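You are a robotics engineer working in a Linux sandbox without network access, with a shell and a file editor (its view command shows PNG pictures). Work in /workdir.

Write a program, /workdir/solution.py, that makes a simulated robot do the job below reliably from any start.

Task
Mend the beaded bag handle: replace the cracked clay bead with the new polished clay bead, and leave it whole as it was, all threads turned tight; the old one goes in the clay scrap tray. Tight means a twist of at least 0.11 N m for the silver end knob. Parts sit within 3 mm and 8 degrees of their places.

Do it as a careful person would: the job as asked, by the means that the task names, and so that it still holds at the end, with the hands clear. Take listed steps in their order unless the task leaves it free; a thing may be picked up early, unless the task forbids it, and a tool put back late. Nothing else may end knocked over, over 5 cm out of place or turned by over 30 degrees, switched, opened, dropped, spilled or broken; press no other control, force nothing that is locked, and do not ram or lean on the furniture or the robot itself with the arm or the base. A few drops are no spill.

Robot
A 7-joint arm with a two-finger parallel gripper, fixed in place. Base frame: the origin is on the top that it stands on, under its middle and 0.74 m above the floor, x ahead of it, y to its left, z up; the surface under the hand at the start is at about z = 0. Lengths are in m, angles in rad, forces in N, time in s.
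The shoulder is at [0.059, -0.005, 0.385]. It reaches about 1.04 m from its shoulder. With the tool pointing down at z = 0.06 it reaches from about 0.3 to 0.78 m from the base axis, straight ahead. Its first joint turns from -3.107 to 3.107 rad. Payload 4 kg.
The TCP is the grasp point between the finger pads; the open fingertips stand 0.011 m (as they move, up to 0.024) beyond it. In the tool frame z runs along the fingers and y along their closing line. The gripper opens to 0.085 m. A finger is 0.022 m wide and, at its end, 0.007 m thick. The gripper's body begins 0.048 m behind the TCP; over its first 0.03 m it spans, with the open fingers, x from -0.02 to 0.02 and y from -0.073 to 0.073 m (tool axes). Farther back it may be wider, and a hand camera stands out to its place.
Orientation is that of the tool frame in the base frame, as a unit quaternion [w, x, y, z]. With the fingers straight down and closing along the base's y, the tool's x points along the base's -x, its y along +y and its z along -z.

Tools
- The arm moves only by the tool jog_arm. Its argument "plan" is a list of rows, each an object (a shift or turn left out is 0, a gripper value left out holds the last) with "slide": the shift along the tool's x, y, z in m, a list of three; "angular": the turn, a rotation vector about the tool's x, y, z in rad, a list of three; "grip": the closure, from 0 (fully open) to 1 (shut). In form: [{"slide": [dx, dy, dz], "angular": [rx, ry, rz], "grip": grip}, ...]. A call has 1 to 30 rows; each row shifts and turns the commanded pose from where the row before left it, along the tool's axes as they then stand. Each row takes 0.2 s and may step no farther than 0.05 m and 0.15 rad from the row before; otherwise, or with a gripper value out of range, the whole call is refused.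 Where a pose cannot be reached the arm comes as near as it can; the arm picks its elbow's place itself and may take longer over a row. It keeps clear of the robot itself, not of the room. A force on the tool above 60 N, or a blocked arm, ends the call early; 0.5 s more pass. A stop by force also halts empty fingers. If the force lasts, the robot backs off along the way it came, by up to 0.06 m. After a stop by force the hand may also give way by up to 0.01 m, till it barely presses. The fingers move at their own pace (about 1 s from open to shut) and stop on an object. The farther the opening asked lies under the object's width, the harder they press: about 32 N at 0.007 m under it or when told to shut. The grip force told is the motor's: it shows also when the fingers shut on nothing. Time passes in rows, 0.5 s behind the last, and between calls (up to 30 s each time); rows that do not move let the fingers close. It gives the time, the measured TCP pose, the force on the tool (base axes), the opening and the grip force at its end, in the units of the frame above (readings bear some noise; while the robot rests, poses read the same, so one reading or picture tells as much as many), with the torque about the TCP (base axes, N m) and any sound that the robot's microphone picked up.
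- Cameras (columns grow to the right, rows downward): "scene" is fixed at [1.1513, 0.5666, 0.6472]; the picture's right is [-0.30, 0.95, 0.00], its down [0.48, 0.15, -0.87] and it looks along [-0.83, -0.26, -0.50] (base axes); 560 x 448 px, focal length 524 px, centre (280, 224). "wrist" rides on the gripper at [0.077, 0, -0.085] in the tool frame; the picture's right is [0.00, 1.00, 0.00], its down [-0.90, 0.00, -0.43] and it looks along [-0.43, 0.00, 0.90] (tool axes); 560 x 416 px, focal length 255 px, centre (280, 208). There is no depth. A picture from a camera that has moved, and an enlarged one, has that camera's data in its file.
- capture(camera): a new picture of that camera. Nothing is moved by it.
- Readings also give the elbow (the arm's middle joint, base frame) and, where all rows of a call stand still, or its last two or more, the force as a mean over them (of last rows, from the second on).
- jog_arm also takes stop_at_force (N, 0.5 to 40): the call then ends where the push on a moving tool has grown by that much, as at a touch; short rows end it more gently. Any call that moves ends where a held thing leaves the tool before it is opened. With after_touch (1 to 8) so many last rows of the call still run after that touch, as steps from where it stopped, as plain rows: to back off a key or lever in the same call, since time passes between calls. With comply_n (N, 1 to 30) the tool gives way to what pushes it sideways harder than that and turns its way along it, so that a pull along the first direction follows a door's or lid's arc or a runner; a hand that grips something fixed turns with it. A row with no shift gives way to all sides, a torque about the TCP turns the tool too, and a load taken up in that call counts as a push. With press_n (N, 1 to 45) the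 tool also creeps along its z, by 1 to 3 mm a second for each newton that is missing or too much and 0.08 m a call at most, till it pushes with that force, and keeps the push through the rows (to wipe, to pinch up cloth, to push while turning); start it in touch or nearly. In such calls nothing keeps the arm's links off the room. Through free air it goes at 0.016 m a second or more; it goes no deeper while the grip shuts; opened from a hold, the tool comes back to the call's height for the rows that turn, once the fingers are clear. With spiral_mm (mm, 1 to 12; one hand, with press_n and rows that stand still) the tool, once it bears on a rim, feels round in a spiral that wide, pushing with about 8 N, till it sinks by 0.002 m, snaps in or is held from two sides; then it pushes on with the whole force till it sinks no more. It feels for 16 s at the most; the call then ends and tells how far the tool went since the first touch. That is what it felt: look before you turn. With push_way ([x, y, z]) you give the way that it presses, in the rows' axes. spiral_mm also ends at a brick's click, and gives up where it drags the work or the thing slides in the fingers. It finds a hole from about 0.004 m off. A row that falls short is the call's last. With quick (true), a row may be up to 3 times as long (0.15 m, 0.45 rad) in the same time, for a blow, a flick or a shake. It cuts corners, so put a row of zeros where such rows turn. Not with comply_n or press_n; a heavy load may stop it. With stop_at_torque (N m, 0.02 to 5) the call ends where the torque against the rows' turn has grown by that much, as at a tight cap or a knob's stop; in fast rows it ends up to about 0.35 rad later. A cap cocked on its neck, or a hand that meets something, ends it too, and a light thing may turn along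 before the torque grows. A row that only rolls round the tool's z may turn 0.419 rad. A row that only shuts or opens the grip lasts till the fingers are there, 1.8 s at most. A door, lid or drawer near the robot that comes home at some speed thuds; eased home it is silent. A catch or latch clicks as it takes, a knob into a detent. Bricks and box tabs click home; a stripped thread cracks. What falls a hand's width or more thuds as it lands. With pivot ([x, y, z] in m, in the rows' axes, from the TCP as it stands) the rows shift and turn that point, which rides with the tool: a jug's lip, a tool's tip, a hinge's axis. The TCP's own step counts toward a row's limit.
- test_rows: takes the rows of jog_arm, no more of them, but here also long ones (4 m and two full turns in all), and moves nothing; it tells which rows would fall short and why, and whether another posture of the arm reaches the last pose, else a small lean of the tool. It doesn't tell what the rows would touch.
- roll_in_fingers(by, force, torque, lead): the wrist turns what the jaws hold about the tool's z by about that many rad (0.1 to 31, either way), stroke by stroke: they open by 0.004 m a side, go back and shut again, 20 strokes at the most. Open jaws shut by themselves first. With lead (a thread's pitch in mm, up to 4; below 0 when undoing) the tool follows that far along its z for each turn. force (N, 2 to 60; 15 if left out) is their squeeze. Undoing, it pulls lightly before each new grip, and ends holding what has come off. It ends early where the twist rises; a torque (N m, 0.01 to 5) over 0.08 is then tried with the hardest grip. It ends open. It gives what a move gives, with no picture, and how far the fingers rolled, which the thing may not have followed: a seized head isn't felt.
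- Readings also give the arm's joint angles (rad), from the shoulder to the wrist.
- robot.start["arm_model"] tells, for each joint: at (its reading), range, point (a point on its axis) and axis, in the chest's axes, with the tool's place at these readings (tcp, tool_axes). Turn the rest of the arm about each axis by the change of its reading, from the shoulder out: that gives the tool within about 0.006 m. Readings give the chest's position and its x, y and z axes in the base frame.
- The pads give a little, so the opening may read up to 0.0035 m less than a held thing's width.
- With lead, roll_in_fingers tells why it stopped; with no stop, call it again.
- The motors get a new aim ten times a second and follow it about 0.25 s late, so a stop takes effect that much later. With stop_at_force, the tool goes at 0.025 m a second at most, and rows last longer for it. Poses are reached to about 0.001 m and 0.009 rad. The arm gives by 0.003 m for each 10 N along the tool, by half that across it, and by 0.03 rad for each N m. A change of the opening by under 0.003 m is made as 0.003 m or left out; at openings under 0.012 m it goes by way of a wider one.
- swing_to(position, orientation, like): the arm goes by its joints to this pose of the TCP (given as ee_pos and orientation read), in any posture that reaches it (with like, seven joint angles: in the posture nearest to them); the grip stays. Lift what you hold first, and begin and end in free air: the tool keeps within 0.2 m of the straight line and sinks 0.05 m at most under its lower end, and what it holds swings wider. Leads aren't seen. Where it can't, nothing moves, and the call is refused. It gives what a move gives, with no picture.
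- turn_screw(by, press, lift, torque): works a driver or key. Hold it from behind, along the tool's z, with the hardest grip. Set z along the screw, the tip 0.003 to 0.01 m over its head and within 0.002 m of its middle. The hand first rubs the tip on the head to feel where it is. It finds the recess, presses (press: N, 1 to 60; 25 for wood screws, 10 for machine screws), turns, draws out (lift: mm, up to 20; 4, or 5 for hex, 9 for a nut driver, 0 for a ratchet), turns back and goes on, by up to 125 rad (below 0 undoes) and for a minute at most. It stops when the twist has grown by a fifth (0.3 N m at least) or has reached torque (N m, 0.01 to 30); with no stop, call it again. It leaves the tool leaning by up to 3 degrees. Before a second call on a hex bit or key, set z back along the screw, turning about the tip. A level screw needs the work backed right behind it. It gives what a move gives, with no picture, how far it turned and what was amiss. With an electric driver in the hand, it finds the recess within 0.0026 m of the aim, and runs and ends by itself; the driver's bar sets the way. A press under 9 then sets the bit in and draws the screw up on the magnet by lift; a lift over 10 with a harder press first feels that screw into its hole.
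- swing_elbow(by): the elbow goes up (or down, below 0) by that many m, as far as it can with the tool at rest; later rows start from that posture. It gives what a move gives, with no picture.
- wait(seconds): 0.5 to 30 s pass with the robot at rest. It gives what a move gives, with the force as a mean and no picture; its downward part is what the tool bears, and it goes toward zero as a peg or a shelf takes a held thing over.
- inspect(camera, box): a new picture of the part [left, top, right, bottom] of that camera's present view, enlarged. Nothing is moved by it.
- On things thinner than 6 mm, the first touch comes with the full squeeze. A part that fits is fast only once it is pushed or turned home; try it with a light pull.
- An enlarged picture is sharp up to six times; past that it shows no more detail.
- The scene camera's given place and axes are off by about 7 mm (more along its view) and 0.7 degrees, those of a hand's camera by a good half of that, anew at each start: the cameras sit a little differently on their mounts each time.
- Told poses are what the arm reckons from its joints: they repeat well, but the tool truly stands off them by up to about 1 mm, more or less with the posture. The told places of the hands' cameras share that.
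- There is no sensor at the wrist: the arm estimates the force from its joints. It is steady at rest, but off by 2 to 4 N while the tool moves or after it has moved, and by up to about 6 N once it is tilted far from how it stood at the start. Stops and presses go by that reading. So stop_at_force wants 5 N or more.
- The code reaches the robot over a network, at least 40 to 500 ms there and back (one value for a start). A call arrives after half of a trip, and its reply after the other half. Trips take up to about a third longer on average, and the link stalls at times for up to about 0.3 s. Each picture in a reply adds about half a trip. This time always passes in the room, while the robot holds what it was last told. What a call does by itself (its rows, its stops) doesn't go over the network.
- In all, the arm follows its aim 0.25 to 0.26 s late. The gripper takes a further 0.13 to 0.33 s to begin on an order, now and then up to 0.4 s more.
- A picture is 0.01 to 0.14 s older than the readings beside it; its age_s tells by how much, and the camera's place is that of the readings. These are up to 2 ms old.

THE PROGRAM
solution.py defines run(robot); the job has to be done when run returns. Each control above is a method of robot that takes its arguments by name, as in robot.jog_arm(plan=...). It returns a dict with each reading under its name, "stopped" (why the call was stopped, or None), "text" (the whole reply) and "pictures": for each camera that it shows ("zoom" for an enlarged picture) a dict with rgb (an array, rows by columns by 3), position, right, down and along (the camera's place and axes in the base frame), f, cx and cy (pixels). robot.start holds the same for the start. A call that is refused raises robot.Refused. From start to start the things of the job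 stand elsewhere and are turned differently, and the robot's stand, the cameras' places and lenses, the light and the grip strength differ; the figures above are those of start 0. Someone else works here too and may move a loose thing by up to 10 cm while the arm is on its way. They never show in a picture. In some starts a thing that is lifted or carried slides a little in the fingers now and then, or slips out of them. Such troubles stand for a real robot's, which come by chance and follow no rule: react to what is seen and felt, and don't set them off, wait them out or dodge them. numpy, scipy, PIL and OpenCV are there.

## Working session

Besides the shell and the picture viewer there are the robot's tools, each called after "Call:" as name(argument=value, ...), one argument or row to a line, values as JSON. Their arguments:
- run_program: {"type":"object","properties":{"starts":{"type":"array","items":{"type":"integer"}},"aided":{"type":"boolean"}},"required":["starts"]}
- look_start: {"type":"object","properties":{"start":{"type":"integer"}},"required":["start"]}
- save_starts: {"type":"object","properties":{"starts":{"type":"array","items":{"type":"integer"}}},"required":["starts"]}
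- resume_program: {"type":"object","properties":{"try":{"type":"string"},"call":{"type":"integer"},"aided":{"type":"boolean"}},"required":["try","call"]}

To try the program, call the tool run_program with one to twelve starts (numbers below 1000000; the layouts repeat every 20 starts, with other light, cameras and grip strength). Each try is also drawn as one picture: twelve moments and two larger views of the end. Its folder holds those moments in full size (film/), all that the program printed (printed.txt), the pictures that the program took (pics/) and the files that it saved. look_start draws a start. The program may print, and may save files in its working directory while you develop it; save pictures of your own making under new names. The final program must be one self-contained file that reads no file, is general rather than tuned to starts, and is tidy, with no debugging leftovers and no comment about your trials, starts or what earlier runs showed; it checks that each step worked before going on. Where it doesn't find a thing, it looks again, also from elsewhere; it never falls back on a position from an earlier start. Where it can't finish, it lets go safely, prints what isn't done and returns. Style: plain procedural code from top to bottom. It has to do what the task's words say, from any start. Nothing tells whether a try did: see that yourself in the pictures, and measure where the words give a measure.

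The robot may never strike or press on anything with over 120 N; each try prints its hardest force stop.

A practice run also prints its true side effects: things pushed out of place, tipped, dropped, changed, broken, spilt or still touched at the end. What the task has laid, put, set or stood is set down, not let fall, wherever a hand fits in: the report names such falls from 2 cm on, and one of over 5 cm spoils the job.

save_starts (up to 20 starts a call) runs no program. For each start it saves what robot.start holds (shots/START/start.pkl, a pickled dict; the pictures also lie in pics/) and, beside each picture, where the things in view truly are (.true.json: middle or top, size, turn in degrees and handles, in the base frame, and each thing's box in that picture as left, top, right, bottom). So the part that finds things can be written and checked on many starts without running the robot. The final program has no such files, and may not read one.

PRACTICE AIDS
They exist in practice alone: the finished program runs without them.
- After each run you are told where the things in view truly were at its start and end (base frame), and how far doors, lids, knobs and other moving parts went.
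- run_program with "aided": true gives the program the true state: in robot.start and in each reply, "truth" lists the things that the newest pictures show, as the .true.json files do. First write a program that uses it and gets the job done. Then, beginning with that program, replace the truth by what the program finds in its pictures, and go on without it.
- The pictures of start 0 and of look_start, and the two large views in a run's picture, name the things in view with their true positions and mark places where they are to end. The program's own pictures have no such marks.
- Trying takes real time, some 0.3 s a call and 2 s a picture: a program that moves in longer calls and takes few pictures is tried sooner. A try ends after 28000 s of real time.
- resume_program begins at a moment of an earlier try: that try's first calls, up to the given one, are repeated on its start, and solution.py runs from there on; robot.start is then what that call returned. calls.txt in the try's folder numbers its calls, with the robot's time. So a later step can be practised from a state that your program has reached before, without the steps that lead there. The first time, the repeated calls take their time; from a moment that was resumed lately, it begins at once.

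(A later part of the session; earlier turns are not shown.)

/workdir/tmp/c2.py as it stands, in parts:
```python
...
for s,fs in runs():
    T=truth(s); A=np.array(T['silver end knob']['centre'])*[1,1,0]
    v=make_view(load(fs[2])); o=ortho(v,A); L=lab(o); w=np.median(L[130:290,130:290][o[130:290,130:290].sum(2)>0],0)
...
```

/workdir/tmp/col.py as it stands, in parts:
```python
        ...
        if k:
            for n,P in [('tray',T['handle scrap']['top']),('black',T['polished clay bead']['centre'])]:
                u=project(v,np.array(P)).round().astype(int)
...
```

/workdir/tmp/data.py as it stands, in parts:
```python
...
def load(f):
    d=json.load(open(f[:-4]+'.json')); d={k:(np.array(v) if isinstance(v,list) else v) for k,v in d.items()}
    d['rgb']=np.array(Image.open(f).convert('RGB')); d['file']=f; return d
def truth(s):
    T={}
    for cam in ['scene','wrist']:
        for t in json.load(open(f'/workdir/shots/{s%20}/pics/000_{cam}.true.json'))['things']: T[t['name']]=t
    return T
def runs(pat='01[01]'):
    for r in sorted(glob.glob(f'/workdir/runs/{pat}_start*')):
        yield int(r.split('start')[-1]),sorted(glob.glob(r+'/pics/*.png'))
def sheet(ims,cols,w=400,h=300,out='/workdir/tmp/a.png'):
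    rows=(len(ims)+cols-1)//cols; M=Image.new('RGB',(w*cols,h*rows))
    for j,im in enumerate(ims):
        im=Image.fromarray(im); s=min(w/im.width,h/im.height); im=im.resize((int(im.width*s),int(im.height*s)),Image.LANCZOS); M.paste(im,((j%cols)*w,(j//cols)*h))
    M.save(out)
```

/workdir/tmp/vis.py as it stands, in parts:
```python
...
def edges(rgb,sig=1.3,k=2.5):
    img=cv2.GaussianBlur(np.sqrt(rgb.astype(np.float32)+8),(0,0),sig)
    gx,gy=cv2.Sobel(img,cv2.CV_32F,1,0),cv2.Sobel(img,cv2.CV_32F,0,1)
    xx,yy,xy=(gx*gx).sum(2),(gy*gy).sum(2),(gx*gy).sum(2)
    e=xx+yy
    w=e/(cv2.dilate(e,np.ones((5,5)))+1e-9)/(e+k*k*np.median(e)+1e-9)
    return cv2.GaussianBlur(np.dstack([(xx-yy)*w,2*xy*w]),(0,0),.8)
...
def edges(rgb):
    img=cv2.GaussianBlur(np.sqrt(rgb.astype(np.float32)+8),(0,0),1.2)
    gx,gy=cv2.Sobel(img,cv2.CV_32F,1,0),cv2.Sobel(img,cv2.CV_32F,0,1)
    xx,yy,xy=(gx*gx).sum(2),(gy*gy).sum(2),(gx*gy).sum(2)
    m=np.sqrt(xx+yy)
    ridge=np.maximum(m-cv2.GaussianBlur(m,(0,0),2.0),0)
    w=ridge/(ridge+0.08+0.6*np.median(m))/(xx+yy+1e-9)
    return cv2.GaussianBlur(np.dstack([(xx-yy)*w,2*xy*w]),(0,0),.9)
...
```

```bash
mkdir -p /workdir/src && cd /workdir/src && cat > a_head.py <<'E'
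"""Mend the beaded bag handle: swap its cracked clay bead for the polished one.

The handle stands upright in a vice. The end knob is unscrewed, the beads above the cracked one are
stood on the table, the cracked bead is laid in the scrap tray, and the polished bead, the other
beads and the knob go back on the rod. A pose is [x, y, z, heading, pitch]: heading is the way that
the hand camera's side faces, and pitch swings the fingers from straight down toward that side.
"""
from types import SimpleNamespace

import cv2
import numpy as np
from scipy import ndimage, optimize
from scipy.spatial.transform import Rotation

UP = np.array([0.0, 0.0, 1.0])

# Radius, length, and height of the middle when in place on the rod.
PARTS = {
    "knob": (0.0125, 0.023, 0.1875),
    "amber bead": (0.0120, 0.016, 0.168),
    "turquoise bead": (0.0133, 0.020, 0.150),
    "spacer": (0.0114, 0.011, 0.1345),
    "cracked bead": (0.0158, 0.026, 0.116),
    "polished bead": (0.0158, 0.026, 0.116),
}
UPPER_PARTS = ["knob", "amber bead", "turquoise bead", "spacer"]
LOWER_BEADS = [("spacer", 0.0975), ("turquoise bead", 0.082), ("amber bead", 0.064)]
ROD_TOP = 0.1855
THREAD_PITCH_MM = 0.8
THREAD_ANGLE = 37.5
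TIGHTENING_TORQUE = 0.2

# Bounds of log brightness, log red/green and log blue/green, all relative to the table's wood.
COLOURS = {
    "wood": ([-1.1, -0.14, -0.16], [0.5, 0.14, 0.14]),
    "reddish": ([-9, 0.2, -9], [9, 9, 9]),
    "board": ([-9, 0.4, 0.1], [9, 9, 9]),
    "vice": ([-1.3, -0.6, 0.15], [-0.3, -0.28, 0.6]),
    "tray": ([-1.1, 0.3, -0.4], [0.3, 0.7, 0.02]),
    "knob": ([-0.7, -0.25, 0.11], [9, 0.0, 0.45]),
    "spacer": ([-0.7, -0.25, 0.11], [9, 0.0, 0.45]),
    "amber bead": ([-9, 0.15, -9], [9, 0.65, -0.4]),
    "turquoise bead": ([-9, -9, -0.1], [9, -0.6, 0.5]),
    "cracked bead": ([-9, -0.25, 0.0], [-0.6, 0.1, 0.6]),
    "polished bead": ([-9, -0.25, 0.05], [-0.7, 0.15, 0.6]),
}

SHOULDER = np.array([0.06, 0.0])
FINGERTIP = 0.0235  # how far the fingertips stand beyond the TCP
CRUISE = 0.25
SURVEY_HEIGHT = 0.42
ROWS_ABOVE_FINGERS = 222
TOUCH = 7.0
ATTEMPTS = 6


class Setback(Exception):
    """A step did not work, but may be tried again."""


class GiveUp(Exception):
    """The job cannot be finished."""


# Geometry

def wrap(angle):
    return (angle + np.pi) % (2 * np.pi) - np.pi


def level(angle):
    return np.array([np.cos(angle), np.sin(angle), 0.0])


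def bearing(vector):
    return np.arctan2(vector[1], vector[0])


def azimuth(point):
    return bearing(point[:2] - SHOULDER)


def gap(point, other):
    """Level distance between points."""
    return np.linalg.norm(np.asarray(point)[..., :2] - np.asarray(other)[..., :2], axis=-1)


def at_height(points, height):
    return points * [1, 1, 0] + height * UP


def grid(middle, half, cell):
    """Square of points on the table."""
    steps = np.arange(-half, half + cell / 2, cell)
    return np.dstack(np.meshgrid(middle[0] + steps, middle[1] + steps, [0.0], indexing="ij"))


def tool_axes(heading, pitch):
    return Rotation.from_euler("ZY", [heading + np.pi, pitch + np.pi]).as_matrix()


def turned(point, turn):
    """Heading at a point for a turn from straight outward, kept within the wrist's range."""
    return azimuth(point) + np.clip(wrap(turn), -2.7, 2.7)

E
cat > b_vision.py <<'E'

# Pictures

def make_view(picture, wood=0.0, mounting=np.zeros(6)):
    """A picture with its camera, its colours relative to the wood, and its edges."""
    rgb = picture["rgb"].astype(np.float32)
    logs = np.log(cv2.GaussianBlur(rgb, (0, 0), 0.8) + 6)
    tint = np.dstack([logs.mean(2), logs[..., 0] - logs[..., 1], logs[..., 2] - logs[..., 1]])
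    view = {
        "tint": tint - np.float32(wood),
        "edges": edge_field(rgb),
        "f": picture["f"],
        "centre": np.array([picture["cx"], picture["cy"]]) - 0.5,
        "told": np.array([picture[key] for key in ("position", "right", "down", "along")], float),
    }
    return remounted(view, mounting)


def remounted(view, mounting):
    """The view with its camera shifted and turned on its mount."""
    position, axes = view["told"][0], view["told"][1:]
    return dict(view, position=position + mounting[:3] @ axes,
                axes=Rotation.from_rotvec(mounting[3:]).as_matrix() @ axes)


def project(view, points):
    local = (points - view["position"]) @ view["axes"].T
    return view["centre"] + view["f"] * local[..., :2] / np.maximum(local[..., 2:], 1e-3)


def sample(image, pixels, outside=0.0):
    pixels = np.float32(pixels).clip(-9, 9999)
    return cv2.remap(np.float32(image), pixels[..., 0], pixels[..., 1], cv2.INTER_LINEAR,
                     borderValue=(outside,) * 4)


def coloured(view, name):
    low, high = COLOURS[name]
    return ((view["tint"] > low) & (view["tint"] < high)).all(2)


def disc(radius):
    size = 2 * int(round(radius)) + 1
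    return cv2.getStructuringElement(cv2.MORPH_ELLIPSE, (size, size))


def edge_field(rgb):
    """Thin edges of even weight, with their direction coded as a doubled angle."""
    smooth = cv2.GaussianBlur(np.sqrt(rgb + 8), (0, 0), 1.2)
    across, down = cv2.Sobel(smooth, cv2.CV_32F, 1, 0), cv2.Sobel(smooth, cv2.CV_32F, 0, 1)
    xx, yy, xy = (across ** 2).sum(2), (down ** 2).sum(2), (across * down).sum(2)
    strength = np.sqrt(xx + yy)
    ridge = np.maximum(strength - cv2.GaussianBlur(strength, (0, 0), 2.0), 0)
    weight = ridge / (ridge + 0.08 + 0.6 * np.median(strength)) / (xx + yy + 1e-9)
    return cv2.GaussianBlur(np.dstack([(xx - yy) * weight, 2 * xy * weight]), (0, 0), 0.9)


# Outlines of the parts

def profile(name):
    """Radius and height pairs of a part's surface, and of the rings that show on its ends."""
    radius, length, _ = PARTS[name]
    angles = np.linspace(-np.pi / 2, np.pi / 2, 21)
    barrel = np.c_[np.abs(np.cos(angles)) ** (1 / 3), np.cbrt(np.sin(angles)) * np.abs(np.cbrt(np.sin(angles)))]
    if name == "knob":
        rings = [(0.0102, 0.0062), (0.005, length / 2)]
        return np.vstack([barrel * [radius, 0.0062] - [0, 0.0053], rings]), rings
    return barrel * [radius, length / 2], [(0.004, length / 2), (0.004, -length / 2)]


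def even_points(polygon, count):
    """Points spread along a closed line, each with the doubled angle of the line's normal."""
    closed = np.vstack([polygon, polygon[:1]])
    run_length = np.r_[0, np.cumsum(np.linalg.norm(np.diff(closed, axis=0), axis=1))]
    stops = np.linspace(0, run_length[-1], count, endpoint=False)
    points = np.column_stack([np.interp(stops, run_length, column) for column in closed.T])
    tangent = np.roll(points, -1, 0) - np.roll(points, 1, 0)
    doubled = 2 * np.arctan2(tangent[:, 0], -tangent[:, 1])
    return np.c_[points, np.cos(doubled), np.sin(doubled)]


def silhouette(view, name, middle, axis=UP):
    surface, _ = profile(name)
    points = np.vstack([circle(middle, axis, radius, height) for radius, height in surface])
    return cv2.convexHull(np.float32(project(view, points)))[:, 0]


def circle(middle, axis, radius, height):
    first = np.cross(axis, UP if abs(axis[2]) < 0.9 else level(0))
    first /= np.linalg.norm(first)
    angles = np.linspace(0, 2 * np.pi, 48, endpoint=False)[:, None]
    return middle + height * axis + radius * (np.cos(angles) * first + np.sin(angles) * np.cross(axis, first))


def outline(view, name, middle, axis=UP):
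    """The lines that a part shows in a view."""
    lines = [even_points(silhouette(view, name, middle, axis), 90)]
    sight = view["position"] - middle
    for radius, height in profile(name)[1]:
        if np.sign(height) * (sight @ axis) > 0.35 * np.linalg.norm(sight):
            lines.append(even_points(project(view, circle(middle, axis, radius, height)), 30))
    return np.vstack(lines)
E
cd /workdir/tmp && cat > t1.py <<'E'
import sys,time; from data import *
exec(open('../src/a_head.py').read().replace('np.dstack(np.meshgrid(middle[0] + steps, middle[1] + steps, [0.0], indexing="ij"))','np.dstack(np.meshgrid(middle[0] + steps, middle[1] + steps, [0.0], indexing="ij"))')+open('../src/b_vision.py').read())
def spot_stack(view):
    table = grid([0.4, 0.0], 0.7, 0.003)
    def tint_at(height): return sample(view["tint"], project(view, at_height(table, height)))
    turquoise = np.min([-tint_at(h)[..., 1] for h in (0.150, 0.082)], axis=0)
    amber = np.min([tint_at(h) @ [0, .5, -.5] for h in (0.168, 0.064)], axis=0)
    score = ndimage.gaussian_filter(turquoise.clip(None,.9) + amber.clip(None,.9), 1.0)
    b=table.reshape(-1,3)[score.argmax()]
    return score.max(), b, score[gap(table,b)>.08].max()
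F=[(s,f'../shots/{s}/pics/000_scene.png') for s in range(20)]+[(s,fs[0]) for s,fs in runs() if s>19]+[(s,f'../shots/{s}/pics/000_wrist.png') for s in range(20)]
for s,f in F:
    A=np.array(truth(s)['silver end knob']['centre'])
    t=time.time(); sc,b,sec=spot_stack(make_view(load(f))); print(s,f[-9:-4],round(sc,2),round(sec,2),np.round((b-A)[:2]*1000),round(time.time()-t,1))
E
python3 t1.py
```

```text
0 scene 1.69 0.53 [ 0. -7.] 0.2
1 scene 1.63 0.7 [ 7. -5.] 0.1
2 scene 1.64 0.62 [11.  7.] 0.1
3 scene 1.43 0.8 [22. -6.] 0.1
4 scene 1.39 0.8 [-14.   4.] 0.1
5 scene 1.63 0.75 [13. 28.] 0.1
6 scene 1.42 0.4 [-1. 11.] 0.1
7 scene 1.38 0.52 [ 5. 10.] 0.1
8 scene 1.52 0.48 [-4. -4.] 0.1
9 scene 1.4 0.79 [-1. -2.] 0.1
10 scene 1.17 0.51 [-7. 10.] 0.1
11 scene 1.48 0.45 [-13.  14.] 0.1
12 scene 1.57 0.57 [12.  9.] 0.1
13 scene 1.7 0.42 [-1.  1.] 0.1
14 scene 1.77 0.79 [ -1. -12.] 0.1
15 scene 1.59 0.51 [-3. 10.] 0.1
16 scene 1.66 0.77 [ 0. 20.] 0.1
17 scene 1.74 0.82 [ 13. -17.] 0.1
18 scene 1.43 0.51 [-4.  3.] 0.1
19 scene 1.49 0.37 [ 13. -29.] 0.1
28 scene 1.53 0.34 [2. 8.] 0.1
29 scene 1.39 0.71 [-10. -14.] 0.1
0 wrist 0.37 0.36 [-12.  -4.] 0.1
1 wrist 0.74 0.26 [-8. 13.] 0.1
2 wrist 0.52 0.11 [ -4. -11.] 0.1
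3 wrist 1.24 0.18 [-11.  -9.] 0.1
4 wrist 1.49 0.37 [-5. -8.] 0.1
5 wrist 0.48 0.11 [ -5. -11.] 0.1
6 wrist 0.16 0.08 [ 839. -760.] 0.1
7 wrist 0.79 0.24 [-1. -5.] 0.1
8 wrist 0.94 0.16 [-4.  2.] 0.1
9 wrist 0.44 0.23 [8. 1.] 0.1
10 wrist 0.94 0.23 [-16.  -5.] 0.1
11 wrist 1.01 0.5 [-4.  2.] 0.1
12 wrist 0.96 0.27 [ -9. -12.] 0.1
13 wrist 0.27 0.25 [281. 391.] 0.1
14 wrist 0.35 0.18 [320. 666.] 0.1
15 wrist 0.81 0.2 [ 123. -605.] 0.1
16 wrist 0.07 0.07 [ 654. -442.] 0.1
17 wrist 0.67 0.39 [-5.  1.] 0.1
18 wrist 0.26 0.08 [ -4. -12.] 0.1
19 wrist 1.01 0.32 [-14.  -5.] 0.1
```

```bash
cd /workdir/src && python3 - <<'E'
s=open('b_vision.py').read()
s=s.replace('''    barrel = np.c_[np.abs(np.cos(angles)) ** (1 / 3), np.cbrt(np.sin(angles)) * np.abs(np.cbrt(np.sin(angles)))]
''','''    barrel = np.c_[np.cbrt(np.cos(angles)), np.sign(angles) * np.cbrt(np.sin(angles) ** 2)]
''')
s+='''

def edge_match(view, lines):
    return (sample(view["edges"], lines[None, :, :2])[0] * lines[:, 2:]).sum(1).mean()


def shift_scores(view, lines, reach):
    """How well the lines match the view's edges for each shift of up to `reach` pixels."""
    rows, columns = view["edges"].shape[:2]
    size = 2 * reach + 1
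    padded = np.pad(view["edges"], ((size, size), (size, size), (0, 0)))
    total = np.zeros((size, size), np.float32)
    for (column, row), normal in zip(np.rint(lines[:, :2]).astype(int), np.float32(lines[:, 2:])):
        if -reach <= row < rows + reach and -reach <= column < columns + reach:
            total += padded[row + reach + 1:, column + reach + 1:][:size, :size] @ normal
    return total / max(len(lines), 1)


def best_shift(view, lines, reach):
    scores = shift_scores(view, lines, reach)
    row, column = np.unravel_index(scores.argmax(), scores.shape)
    return scores.max(), np.array([column, row]) - reach


def stack_outlines(view, rod):
    """Middle and unhidden lines of each part of the whole handle, from the knob downward."""
    hidden = np.zeros(view["edges"].shape[:2], np.uint8)
    stack = [(name, PARTS[name][2]) for name in UPPER_PARTS + ["cracked bead"]] + LOWER_BEADS
    outlines = []
    for name, height in stack:
        middle = at_height(rod, height)
        lines = outline(view, name, middle)
        outlines.append((middle, lines[sample(hidden, lines[None, :, :2])[0] == 0]))
        cv2.fillConvexPoly(hidden, np.int32(np.rint(silhouette(view, name, middle))), 1)
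    return outlines


def fit_rod_and_camera(views, guess):
    """The rod's place, the hand camera's true mounting, and the misfit in pixels."""
    def residuals(state):
        cameras = [remounted(view, state[3:]) for view in views]
        misses = [project(cameras[index], middle + state[:3] * [1, 1, 0]) - pixel
                  for index, middle, pixel in marks]
        return np.r_[np.concatenate(misses), state[2], state[3:6] / 0.006, state[6:] / 0.008]

    marks = []
    for index, view in enumerate(views):
        middles = [at_height(guess, PARTS["knob"][2] + rise) for rise in (-0.006, 0.0, 0.006)]
        fits = [best_shift(view, outline(view, "knob", middle), 130) for middle in middles]
        best = np.argmax([score for score, _ in fits])
        marks.append((index, middles[1], project(view, middles[best]) + fits[best][1]))
    state = np.zeros(9)
    for reach in (14, 5, 3, 0):
        state = optimize.least_squares(residuals, state, loss="soft_l1", x_scale=0.001).x
        if reach:
            marks = []
            for index, view in enumerate(remounted(view, state[3:]) for view in views):
                outlines = stack_outlines(view, guess + state[:3])
                for middle, lines in (outlines[part] for part in (0, 1, 2, 4, 6)):
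                    pixel = project(view, middle) + best_shift(view, lines, reach)[1]
                    marks.append((index, at_height(guess, middle[2]), pixel))
    return at_height(guess + state[:3], 0), state[3:], np.abs(residuals(state)[:-7]).mean()
'''
open('b_vision.py','w').write(s)
E
cd ../tmp && cat > t2.py <<'E'
import sys,time,pickle; from data import *
exec(open('../src/a_head.py').read()+open('../src/b_vision.py').read())
def colour_share(views, name, points):
    shown = np.array([sample(coloured(view, name), project(view, points), np.nan) for view in views])
    return np.nansum(shown, 0) / np.maximum(np.isfinite(shown).sum(0), 1)
rng=np.random.default_rng(0)
for s,fs in runs():
    A=np.array(truth(s)['silver end knob']['centre'])*[1,1,0]
    P=[load(f) for f in fs[2:4]]
    for p in P: p['rgb']=p['rgb'][:222]
    wood=np.median(np.vstack([make_view(p)['tint'][:,140:420].reshape(-1,3) for p in P]),0)
    V=[make_view(p,wood) for p in P]
    g=A+rng.normal(0,.02,3)*[1,1,0]
    T=grid(g,.12,.003); m=colour_share(V,'vice',at_height(T,.02))
    m=ndimage.binary_opening(m>.4,iterations=1)
    c=T[m].mean(0)
    t=time.time(); rod,mnt,mis=fit_rod_and_camera([make_view(load(f),wood) for f in fs[4:8]],c)
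    print(s,m.sum(),np.round((c-A)[:2]*1000),np.round((rod-A)[:2]*1000,1),np.round(mnt*1000,1),round(mis,2),round(time.time()-t,1))
    pickle.dump((wood,rod,mnt),open(f'cal{s}.pkl','wb'))
E
python3 t2.py
```

```text
0 320 [ -3. -10.] [-0.6 -0.7] [-5.2  4.9 -7.1  3.6  5.9  4. ] 0.26 0.7
2 208 [-4. -5.] [-0.1  0.1] [-1.9  3.7 -6.5  6.2 -4.1  6.2] 0.51 0.7
3 258 [-0.  6.] [ 0.  -0.1] [ 2.8  4.9 -3.  -5.4 -8.4  7.1] 0.84 0.6
5 261 [-2. -3.] [-0.6  0.3] [ 2.4 -0.5 -3.2  1.7  1.5 -5.5] 0.34 0.7
8 238 [-5. -2.] [-0.2  0.3] [-3.6 -0.8  4.6 -4.1 -1.   6.3] 0.46 0.7
9 310 [-2. -8.] [-0.4 -0.2] [-6.8 -0.  -0.4 -3.5  2.8 -5. ] 0.43 0.7
1 258 [-13.  -0.] [-0.5  0.5] [-2.6  0.9  2.2 -1.9 -1.5  2.8] 0.28 0.7
10 265 [ 2. -7.] [-0.1  0.9] [ -2.7  -0.7   4.2   9.  -12.5  11. ] 1.23 0.7
11 250 [-5. -3.] [-0.5 -0.2] [-2.9  0.6  0.4 -9.4 -5.5  1.1] 0.62 0.6
12 237 [-3. -5.] [-0.3  0.3] [ 0.6  2.9 -1.  -0.6 -5.1 -2. ] 0.22 0.7
14 327 [ 4. -1.] [ 1.3 -0.5] [-0.9  1.1  1.5  2.7 -5.7 -2.5] 0.56 0.6
16 342 [ 0. -6.] [-0.3 -0.2] [-5.4 -0.7 -1.  -0.9  0.3  2.8] 0.23 0.6
19 253 [-5.  2.] [-0.6 -0.9] [ 0.9  4.3 -0.7 -3.9 -6.7  0.1] 0.52 0.7
28 248 [ 1. -1.] [0.  0.1] [ 2.9  5.3 -7.5  6.1  0.6 -0.5] 0.45 0.7
29 322 [ 2. -5.] [-0.2  0.3] [-5.6  0.4  1.   0.2 -5.3  9.4] 0.36 0.7
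4 252 [-1. -0.] [ 0.  -0.6] [-1.5  0.9  4.4  0.6 -4.1  1.2] 0.39 0.6
6 253 [ 3. -5.] [-1.   0.6] [-1.1  6.2 -6.8 -5.  -3.  -2.2] 0.28 0.6
7 242 [-5. -4.] [ 0.2 -0. ] [ 2.3  0.2  2.2 -2.9  8.1  1.8] 0.34 0.7
```

```bash
cd /workdir/src && python3 - <<'E'
s=open('b_vision.py').read()
i=s.index('def fit_rod_and_camera')
s=s[:i]+'''def fit_rod_and_camera(views, guess):
    """The rod's place, the hand camera's true mounting, and the misfit in pixels."""
    def residuals(state):
        cameras = [remounted(view, state[2:]) for view in views]
        misses = [project(cameras[index], np.r_[state[:2], height]) - pixel for index, height, pixel in marks]
        return np.r_[np.concatenate(misses), state[2:5] / 0.006, state[5:] / 0.008]

    marks = []
    for index, view in enumerate(views):
        middles = [at_height(guess, PARTS["knob"][2] + rise) for rise in (-0.006, 0.0, 0.006)]
        fits = [best_shift(view, outline(view, "knob", middle), 130) for middle in middles]
        best = np.argmax([score for score, _ in fits])
        marks.append((index, PARTS["knob"][2], project(view, middles[best]) + fits[best][1]))
    state = np.r_[guess[:2], np.zeros(6)]
    for reach in (14, 5, 3):
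        state = optimize.least_squares(residuals, state, loss="soft_l1", x_scale=0.001).x
        marks = []
        for index, view in enumerate(remounted(view, state[2:]) for view in views):
            outlines = stack_outlines(view, np.r_[state[:2], 0])
            for middle, lines in (outlines[part] for part in (0, 1, 2, 4, 6)):
                marks.append((index, middle[2], project(view, middle) + best_shift(view, lines, reach)[1]))
    state = optimize.least_squares(residuals, state, loss="soft_l1", x_scale=0.001).x
    return np.r_[state[:2], 0], state[2:], np.abs(residuals(state)[:-6]).mean()


def tilted(tilt, direction):
    return np.cos(tilt) * UP + np.sin(tilt) * level(direction)


def resting_height(name, axis):
    """Height of a part's middle over what it rests on."""
    surface, _ = profile(name)
    return (surface @ [np.linalg.norm(axis[:2]), -axis[2]]).max()


def fit_place(views, name, guess, tilt, direction):
    """Best match of a part of a given attitude around a guess, and where it is."""
    axis = tilted(tilt, direction)
    start = at_height(guess, resting_height(name, axis) + 0.006)
    steps = np.arange(-0.012, 0.0121, 0.0004)
    places = start + np.stack(np.meshgrid(steps, steps, np.arange(-0.007, 0.0081, 0.001)), -1).reshape(-1, 3)
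    total = 0
    for view in views:
        shifts = np.rint(project(view, places) - project(view, start)).astype(int)
        reach = np.abs(shifts).max()
        scores = shift_scores(view, outline(view, name, start, axis), reach)
        total = total + scores[shifts[:, 1] + reach, shifts[:, 0] + reach]
    return total.max() / len(views), places[total.argmax()], tilt, direction


def refine_fit(views, name, fit):
    _, middle, tilt, direction = fit

    def attitude(change):
        return middle + change[:3] * 0.001, tilted(tilt, direction + change[3] * 0.1)

    def mismatch(change):
        return -np.mean([edge_match(view, outline(view, name, *attitude(change))) for view in views])

    simplex = np.vstack([np.zeros(4), np.diag([0.3, 0.3, 1.0, 0.7])])
    result = optimize.minimize(mismatch, np.zeros(4), method="Nelder-Mead",
                               options={"initial_simplex": simplex, "xatol": 0.05, "fatol": 0.001})
    return (-result.fun, *attitude(result.x))


def fit_part(views, name, guess):
    """Match, middle and axis of a part that stands or lies near the guess."""
    standing = refine_fit(views, name, fit_place(views, name, guess, 0.0, 0.0))
    if standing[0] > 0.45:
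        return standing
    attitudes = [(np.pi / 2, direction) for direction in np.arange(12) * np.pi / 12]
    if name == "knob":
        attitudes = [(tilt, direction) for tilt in (np.pi / 2, 2.2) for direction in np.arange(16) * np.pi / 8]
        attitudes.append((np.pi, 0.0))
    fits = sorted((fit_place(views, name, guess, *attitude) for attitude in attitudes), key=lambda fit: -fit[0])
    return max([standing] + [refine_fit(views, name, fit) for fit in fits[:3]], key=lambda fit: fit[0])


def colour_inside(views, name, middle, axis):
    """Share of a part's silhouettes that shows its colour."""
    shares = []
    for view in views:
        inside = np.zeros(view["tint"].shape[:2], np.uint8)
        cv2.fillConvexPoly(inside, np.int32(silhouette(view, name, middle, axis)), 1)
        shares.append((coloured(view, name) & (inside > 0)).sum() / max(inside.sum(), 1))
    return np.mean(shares)


# The table as a whole

def spot_handle(view):
    """Where an upright row of amber and turquoise beads stands, or None."""
    table = grid([0.4, 0.0], 0.7, 0.003)

    def tint_at(height):
        return sample(view["tint"], project(view, at_height(table, height)))

    turquoise = np.minimum(*(-tint_at(height)[..., 1] for height in (0.150, 0.082)))
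    amber = np.minimum(*(tint_at(height) @ [0, 0.5, -0.5] for height in (0.168, 0.064)))
    score = ndimage.gaussian_filter(np.minimum(turquoise, 0.9) + np.minimum(amber, 0.9), 1.0)
    return table.reshape(-1, 3)[score.argmax()] if score.max() > 0.95 else None


def colour_share(views, name, points):
    """Of the views that see each point, the share that shows the colour there."""
    shown = np.array([sample(coloured(view, name), project(view, points), np.nan) for view in views])
    return np.nansum(shown, 0) / np.maximum(np.isfinite(shown).sum(0), 1)


def patches(views, name, middle, radius, height):
    """Round patches of a colour and a size on the table, as (clearness, place), clearest first."""
    cell = radius / 6
    table = at_height(grid(middle, 0.45, cell), height)
    share = np.float32(colour_share(views, name, table))
    inner = disc(5) / disc(5).sum()
    ring = disc(12) - np.pad(disc(9), 3)
    score = cv2.filter2D(share, -1, inner) - cv2.filter2D(share, -1, ring / ring.sum())
    score = ndimage.gaussian_filter(score, 1.0)
    peaks = (score == ndimage.maximum_filter(score, 13)) & (score > 0.12)
    return sorted(zip(score[peaks], table[peaks]), key=lambda patch: -patch[0])


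def height_bounds(view, with_tall_things):
    """For each pixel, the greatest height at which the surface seen there can lie."""
    wood, reddish = coloured(view, "wood"), coloured(view, "reddish")
    pixels_per_metre = view["f"] / view["position"][2]
    board = cv2.morphologyEx(np.uint8(coloured(view, "board")), cv2.MORPH_OPEN, disc(0.004 * pixels_per_metre))
    board = (cv2.dilate(board, disc(0.008 * pixels_per_metre)) > 0) & reddish
    bounds = np.where(wood, 0.0, np.where(board | coloured(view, "vice"), 0.012, 0.03))
    if with_tall_things:
        other = cv2.morphologyEx(np.uint8(~wood & ~reddish), cv2.MORPH_OPEN, disc(2))
        other = cv2.morphologyEx(other, cv2.MORPH_CLOSE, disc(0.016 * pixels_per_metre))
        tall = cv2.morphologyEx(other, cv2.MORPH_OPEN, disc(0.045 * pixels_per_metre))
        bounds[cv2.dilate(tall, disc(0.008 * pixels_per_metre)) > 0] = 0.3
    return bounds


def relief(views, middle, half, cell, with_tall_things):
    """Map of how high things may stand: a point is free if a view sees something lower behind it."""
    table = grid(middle, half, cell)
    bounds = [height_bounds(view, with_tall_things) for view in views]
    heights = np.full(table.shape[:2], 0.28 if with_tall_things else 0.0)
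    for height in ([0.24, 0.2, 0.16, 0.12, 0.08, 0.05] if with_tall_things else []) + [0.03, 0.012, 0.0]:
        for view, bound in zip(views, bounds):
            heights[sample(bound, project(view, at_height(table, height)), 9.0) <= height + 0.001] = height
    return SimpleNamespace(table=table, cell=cell, heights=heights)


def height_under(ground, points):
    cells = (points[..., :2] - ground.table[0, 0, :2]) / ground.cell
    return ndimage.map_coordinates(ground.heights, np.moveaxis(cells, -1, 0), order=1)
'''
open('b_vision.py','w').write(s)
E
cd ../tmp && cat > t3.py <<'E'
import sys,time,pickle; from data import *
exec(open('../src/a_head.py').read()+open('../src/b_vision.py').read())
ims=[]
def hm(g,top): return cv2.applyColorMap(np.uint8(np.sqrt(g.heights/top).clip(0,1)*255),cv2.COLORMAP_VIRIDIS)[...,::-1].copy()
for s,fs in runs():
    wood,rod,mnt=pickle.load(open(f'cal{s}.pkl','rb')); T=truth(s)
    P=[load(f) for f in fs[2:4]]
    for p in P: p['rgb']=p['rgb'][:222]
    V=[make_view(p,wood,mnt) for p in P]
    t=time.time(); g=relief(V,rod,.44,.004,True); t1=time.time()
    B=np.array(T['polished clay bead']['centre']); tr=np.array(T['handle scrap']['top'])
    c=patches(V,'polished bead',rod,.0158,.018); c2=patches(V,'tray',rod,.055,.015)
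    W=[make_view(load(f),wood,mnt) for f in fs[8:10]]
    t2=time.time(); sc,m,ax=fit_part(W,'polished bead',B+[.005,-.004,0]); t3=time.time()
    print(s,[(round(float(a),2),int(gap(p,B)*1000),int(gap(p,rod)*1000)) for a,p in c[:3]],[(round(float(a),2),int(gap(p,tr)*1000)) for a,p in c2[:3]],round(sc,2),np.round((m-B)*1000,1),round(ax[2]),round(colour_inside(W,'polished bead',m,ax),2),'%.1f %.1f %.1f'%(t1-t,t2-t1,t3-t2))
    ims+= [hm(g,.28),hm(relief(W,m,.05,.001,False),.04)]
sheet(ims,8,250,250)
E
python3 t3.py
```

```text
0 [(0.56, 476, 495), (0.55, 541, 543), (0.41, 246, 347)] [(0.94, 6)] 0.63 [-0.5  0.1 -0. ] 1 0.76 0.1 0.1 0.3
2 [(0.66, 2, 151), (0.51, 501, 485), (0.43, 376, 406)] [(0.96, 2)] 0.65 [ 0.1 -0.   0.3] 1 0.75 0.1 0.1 0.3
3 [(0.62, 558, 496), (0.5, 3, 95), (0.48, 445, 405)] [(0.94, 7), (0.22, 633)] 0.55 [ 0.1  0.3 -0.3] 1 0.67 0.1 0.1 0.2
5 [(0.72, 4, 165), (0.51, 466, 463), (0.42, 336, 396)] [(0.95, 2)] 0.64 [-0.3  0.1 -0.2] 1 0.77 0.1 0.1 0.2
8 [(0.7, 4, 170), (0.61, 391, 530), (0.6, 466, 589)] [(0.93, 6)] 0.44 [0.4 0.7 0. ] 1 0.71 0.1 0.1 1.0
9 [(0.82, 8, 252), (0.47, 383, 507), (0.42, 224, 449)] [(0.93, 6)] 0.55 [ 0.2 -0.9  0. ] 1 0.67 0.1 0.1 0.2
1 [(0.75, 7, 38), (0.55, 585, 554), (0.47, 490, 452)] [(0.91, 9), (0.21, 336)] 0.52 [-0.9  0.8 -2.6] 1 0.8 0.1 0.1 0.2
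10 [(0.73, 3, 108), (0.49, 266, 346), (0.45, 150, 251)] [(0.96, 1), (0.13, 335)] 0.51 [ 1.1  0.  -1.2] 1 0.75 0.1 0.1 0.2
11 [(0.72, 0, 85), (0.59, 462, 543), (0.56, 402, 438)] [(0.93, 6), (0.47, 353)] 0.53 [0.3 0.3 0.6] 0 0.79 0.1 0.1 1.2
12 [(0.44, 2, 101), (0.37, 562, 459), (0.14, 118, 21)] [(0.91, 7), (0.27, 346)] 0.67 [-0.1  0.  -1.2] 1 0.79 0.1 0.1 0.4
14 [(0.71, 602, 510), (0.52, 3, 110), (0.19, 552, 471)] [(0.96, 3)] 0.6 [ 1.5 -0.6  1.5] 1 0.71 0.1 0.1 0.3
16 [(0.83, 1, 157), (0.52, 189, 341), (0.5, 146, 278)] [(0.95, 2)] 0.65 [ 0.2 -0.4  0.8] 1 0.72 0.1 0.1 0.3
19 [(0.78, 5, 194), (0.6, 288, 460), (0.5, 350, 535)] [(0.93, 3), (0.46, 350)] 0.63 [-0.1 -0.9 -0.8] 1 0.74 0.1 0.1 0.2
28 [(0.71, 4, 170), (0.67, 486, 605), (0.5, 379, 484)] [(0.93, 5)] 0.62 [0.8 0.8 0.5] 1 0.72 0.1 0.1 0.4
29 [(0.83, 7, 252), (0.49, 382, 508), (0.42, 270, 488)] [(0.93, 7)] 0.62 [ 0.2 -0.2  0.1] 1 0.7 0.1 0.1 0.2
4 [(0.72, 1, 74), (0.66, 539, 549), (0.52, 384, 441)] [(0.94, 2)] 0.6 [ 0.3 -0.5  0.5] 1 0.7 0.1 0.1 0.2
6 [(0.73, 1, 81), (0.49, 410, 399), (0.43, 345, 304)] [(0.96, 2), (0.19, 381)] 0.61 [-1.5  0.3 -0.1] 1 0.74 0.1 0.1 0.3
7 [(0.73, 2, 85), (0.49, 547, 482), (0.44, 488, 409)] [(0.95, 2)] 0.61 [ 0.1  0.  -0.8] 1 0.75 0.1 0.1 0.3
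```

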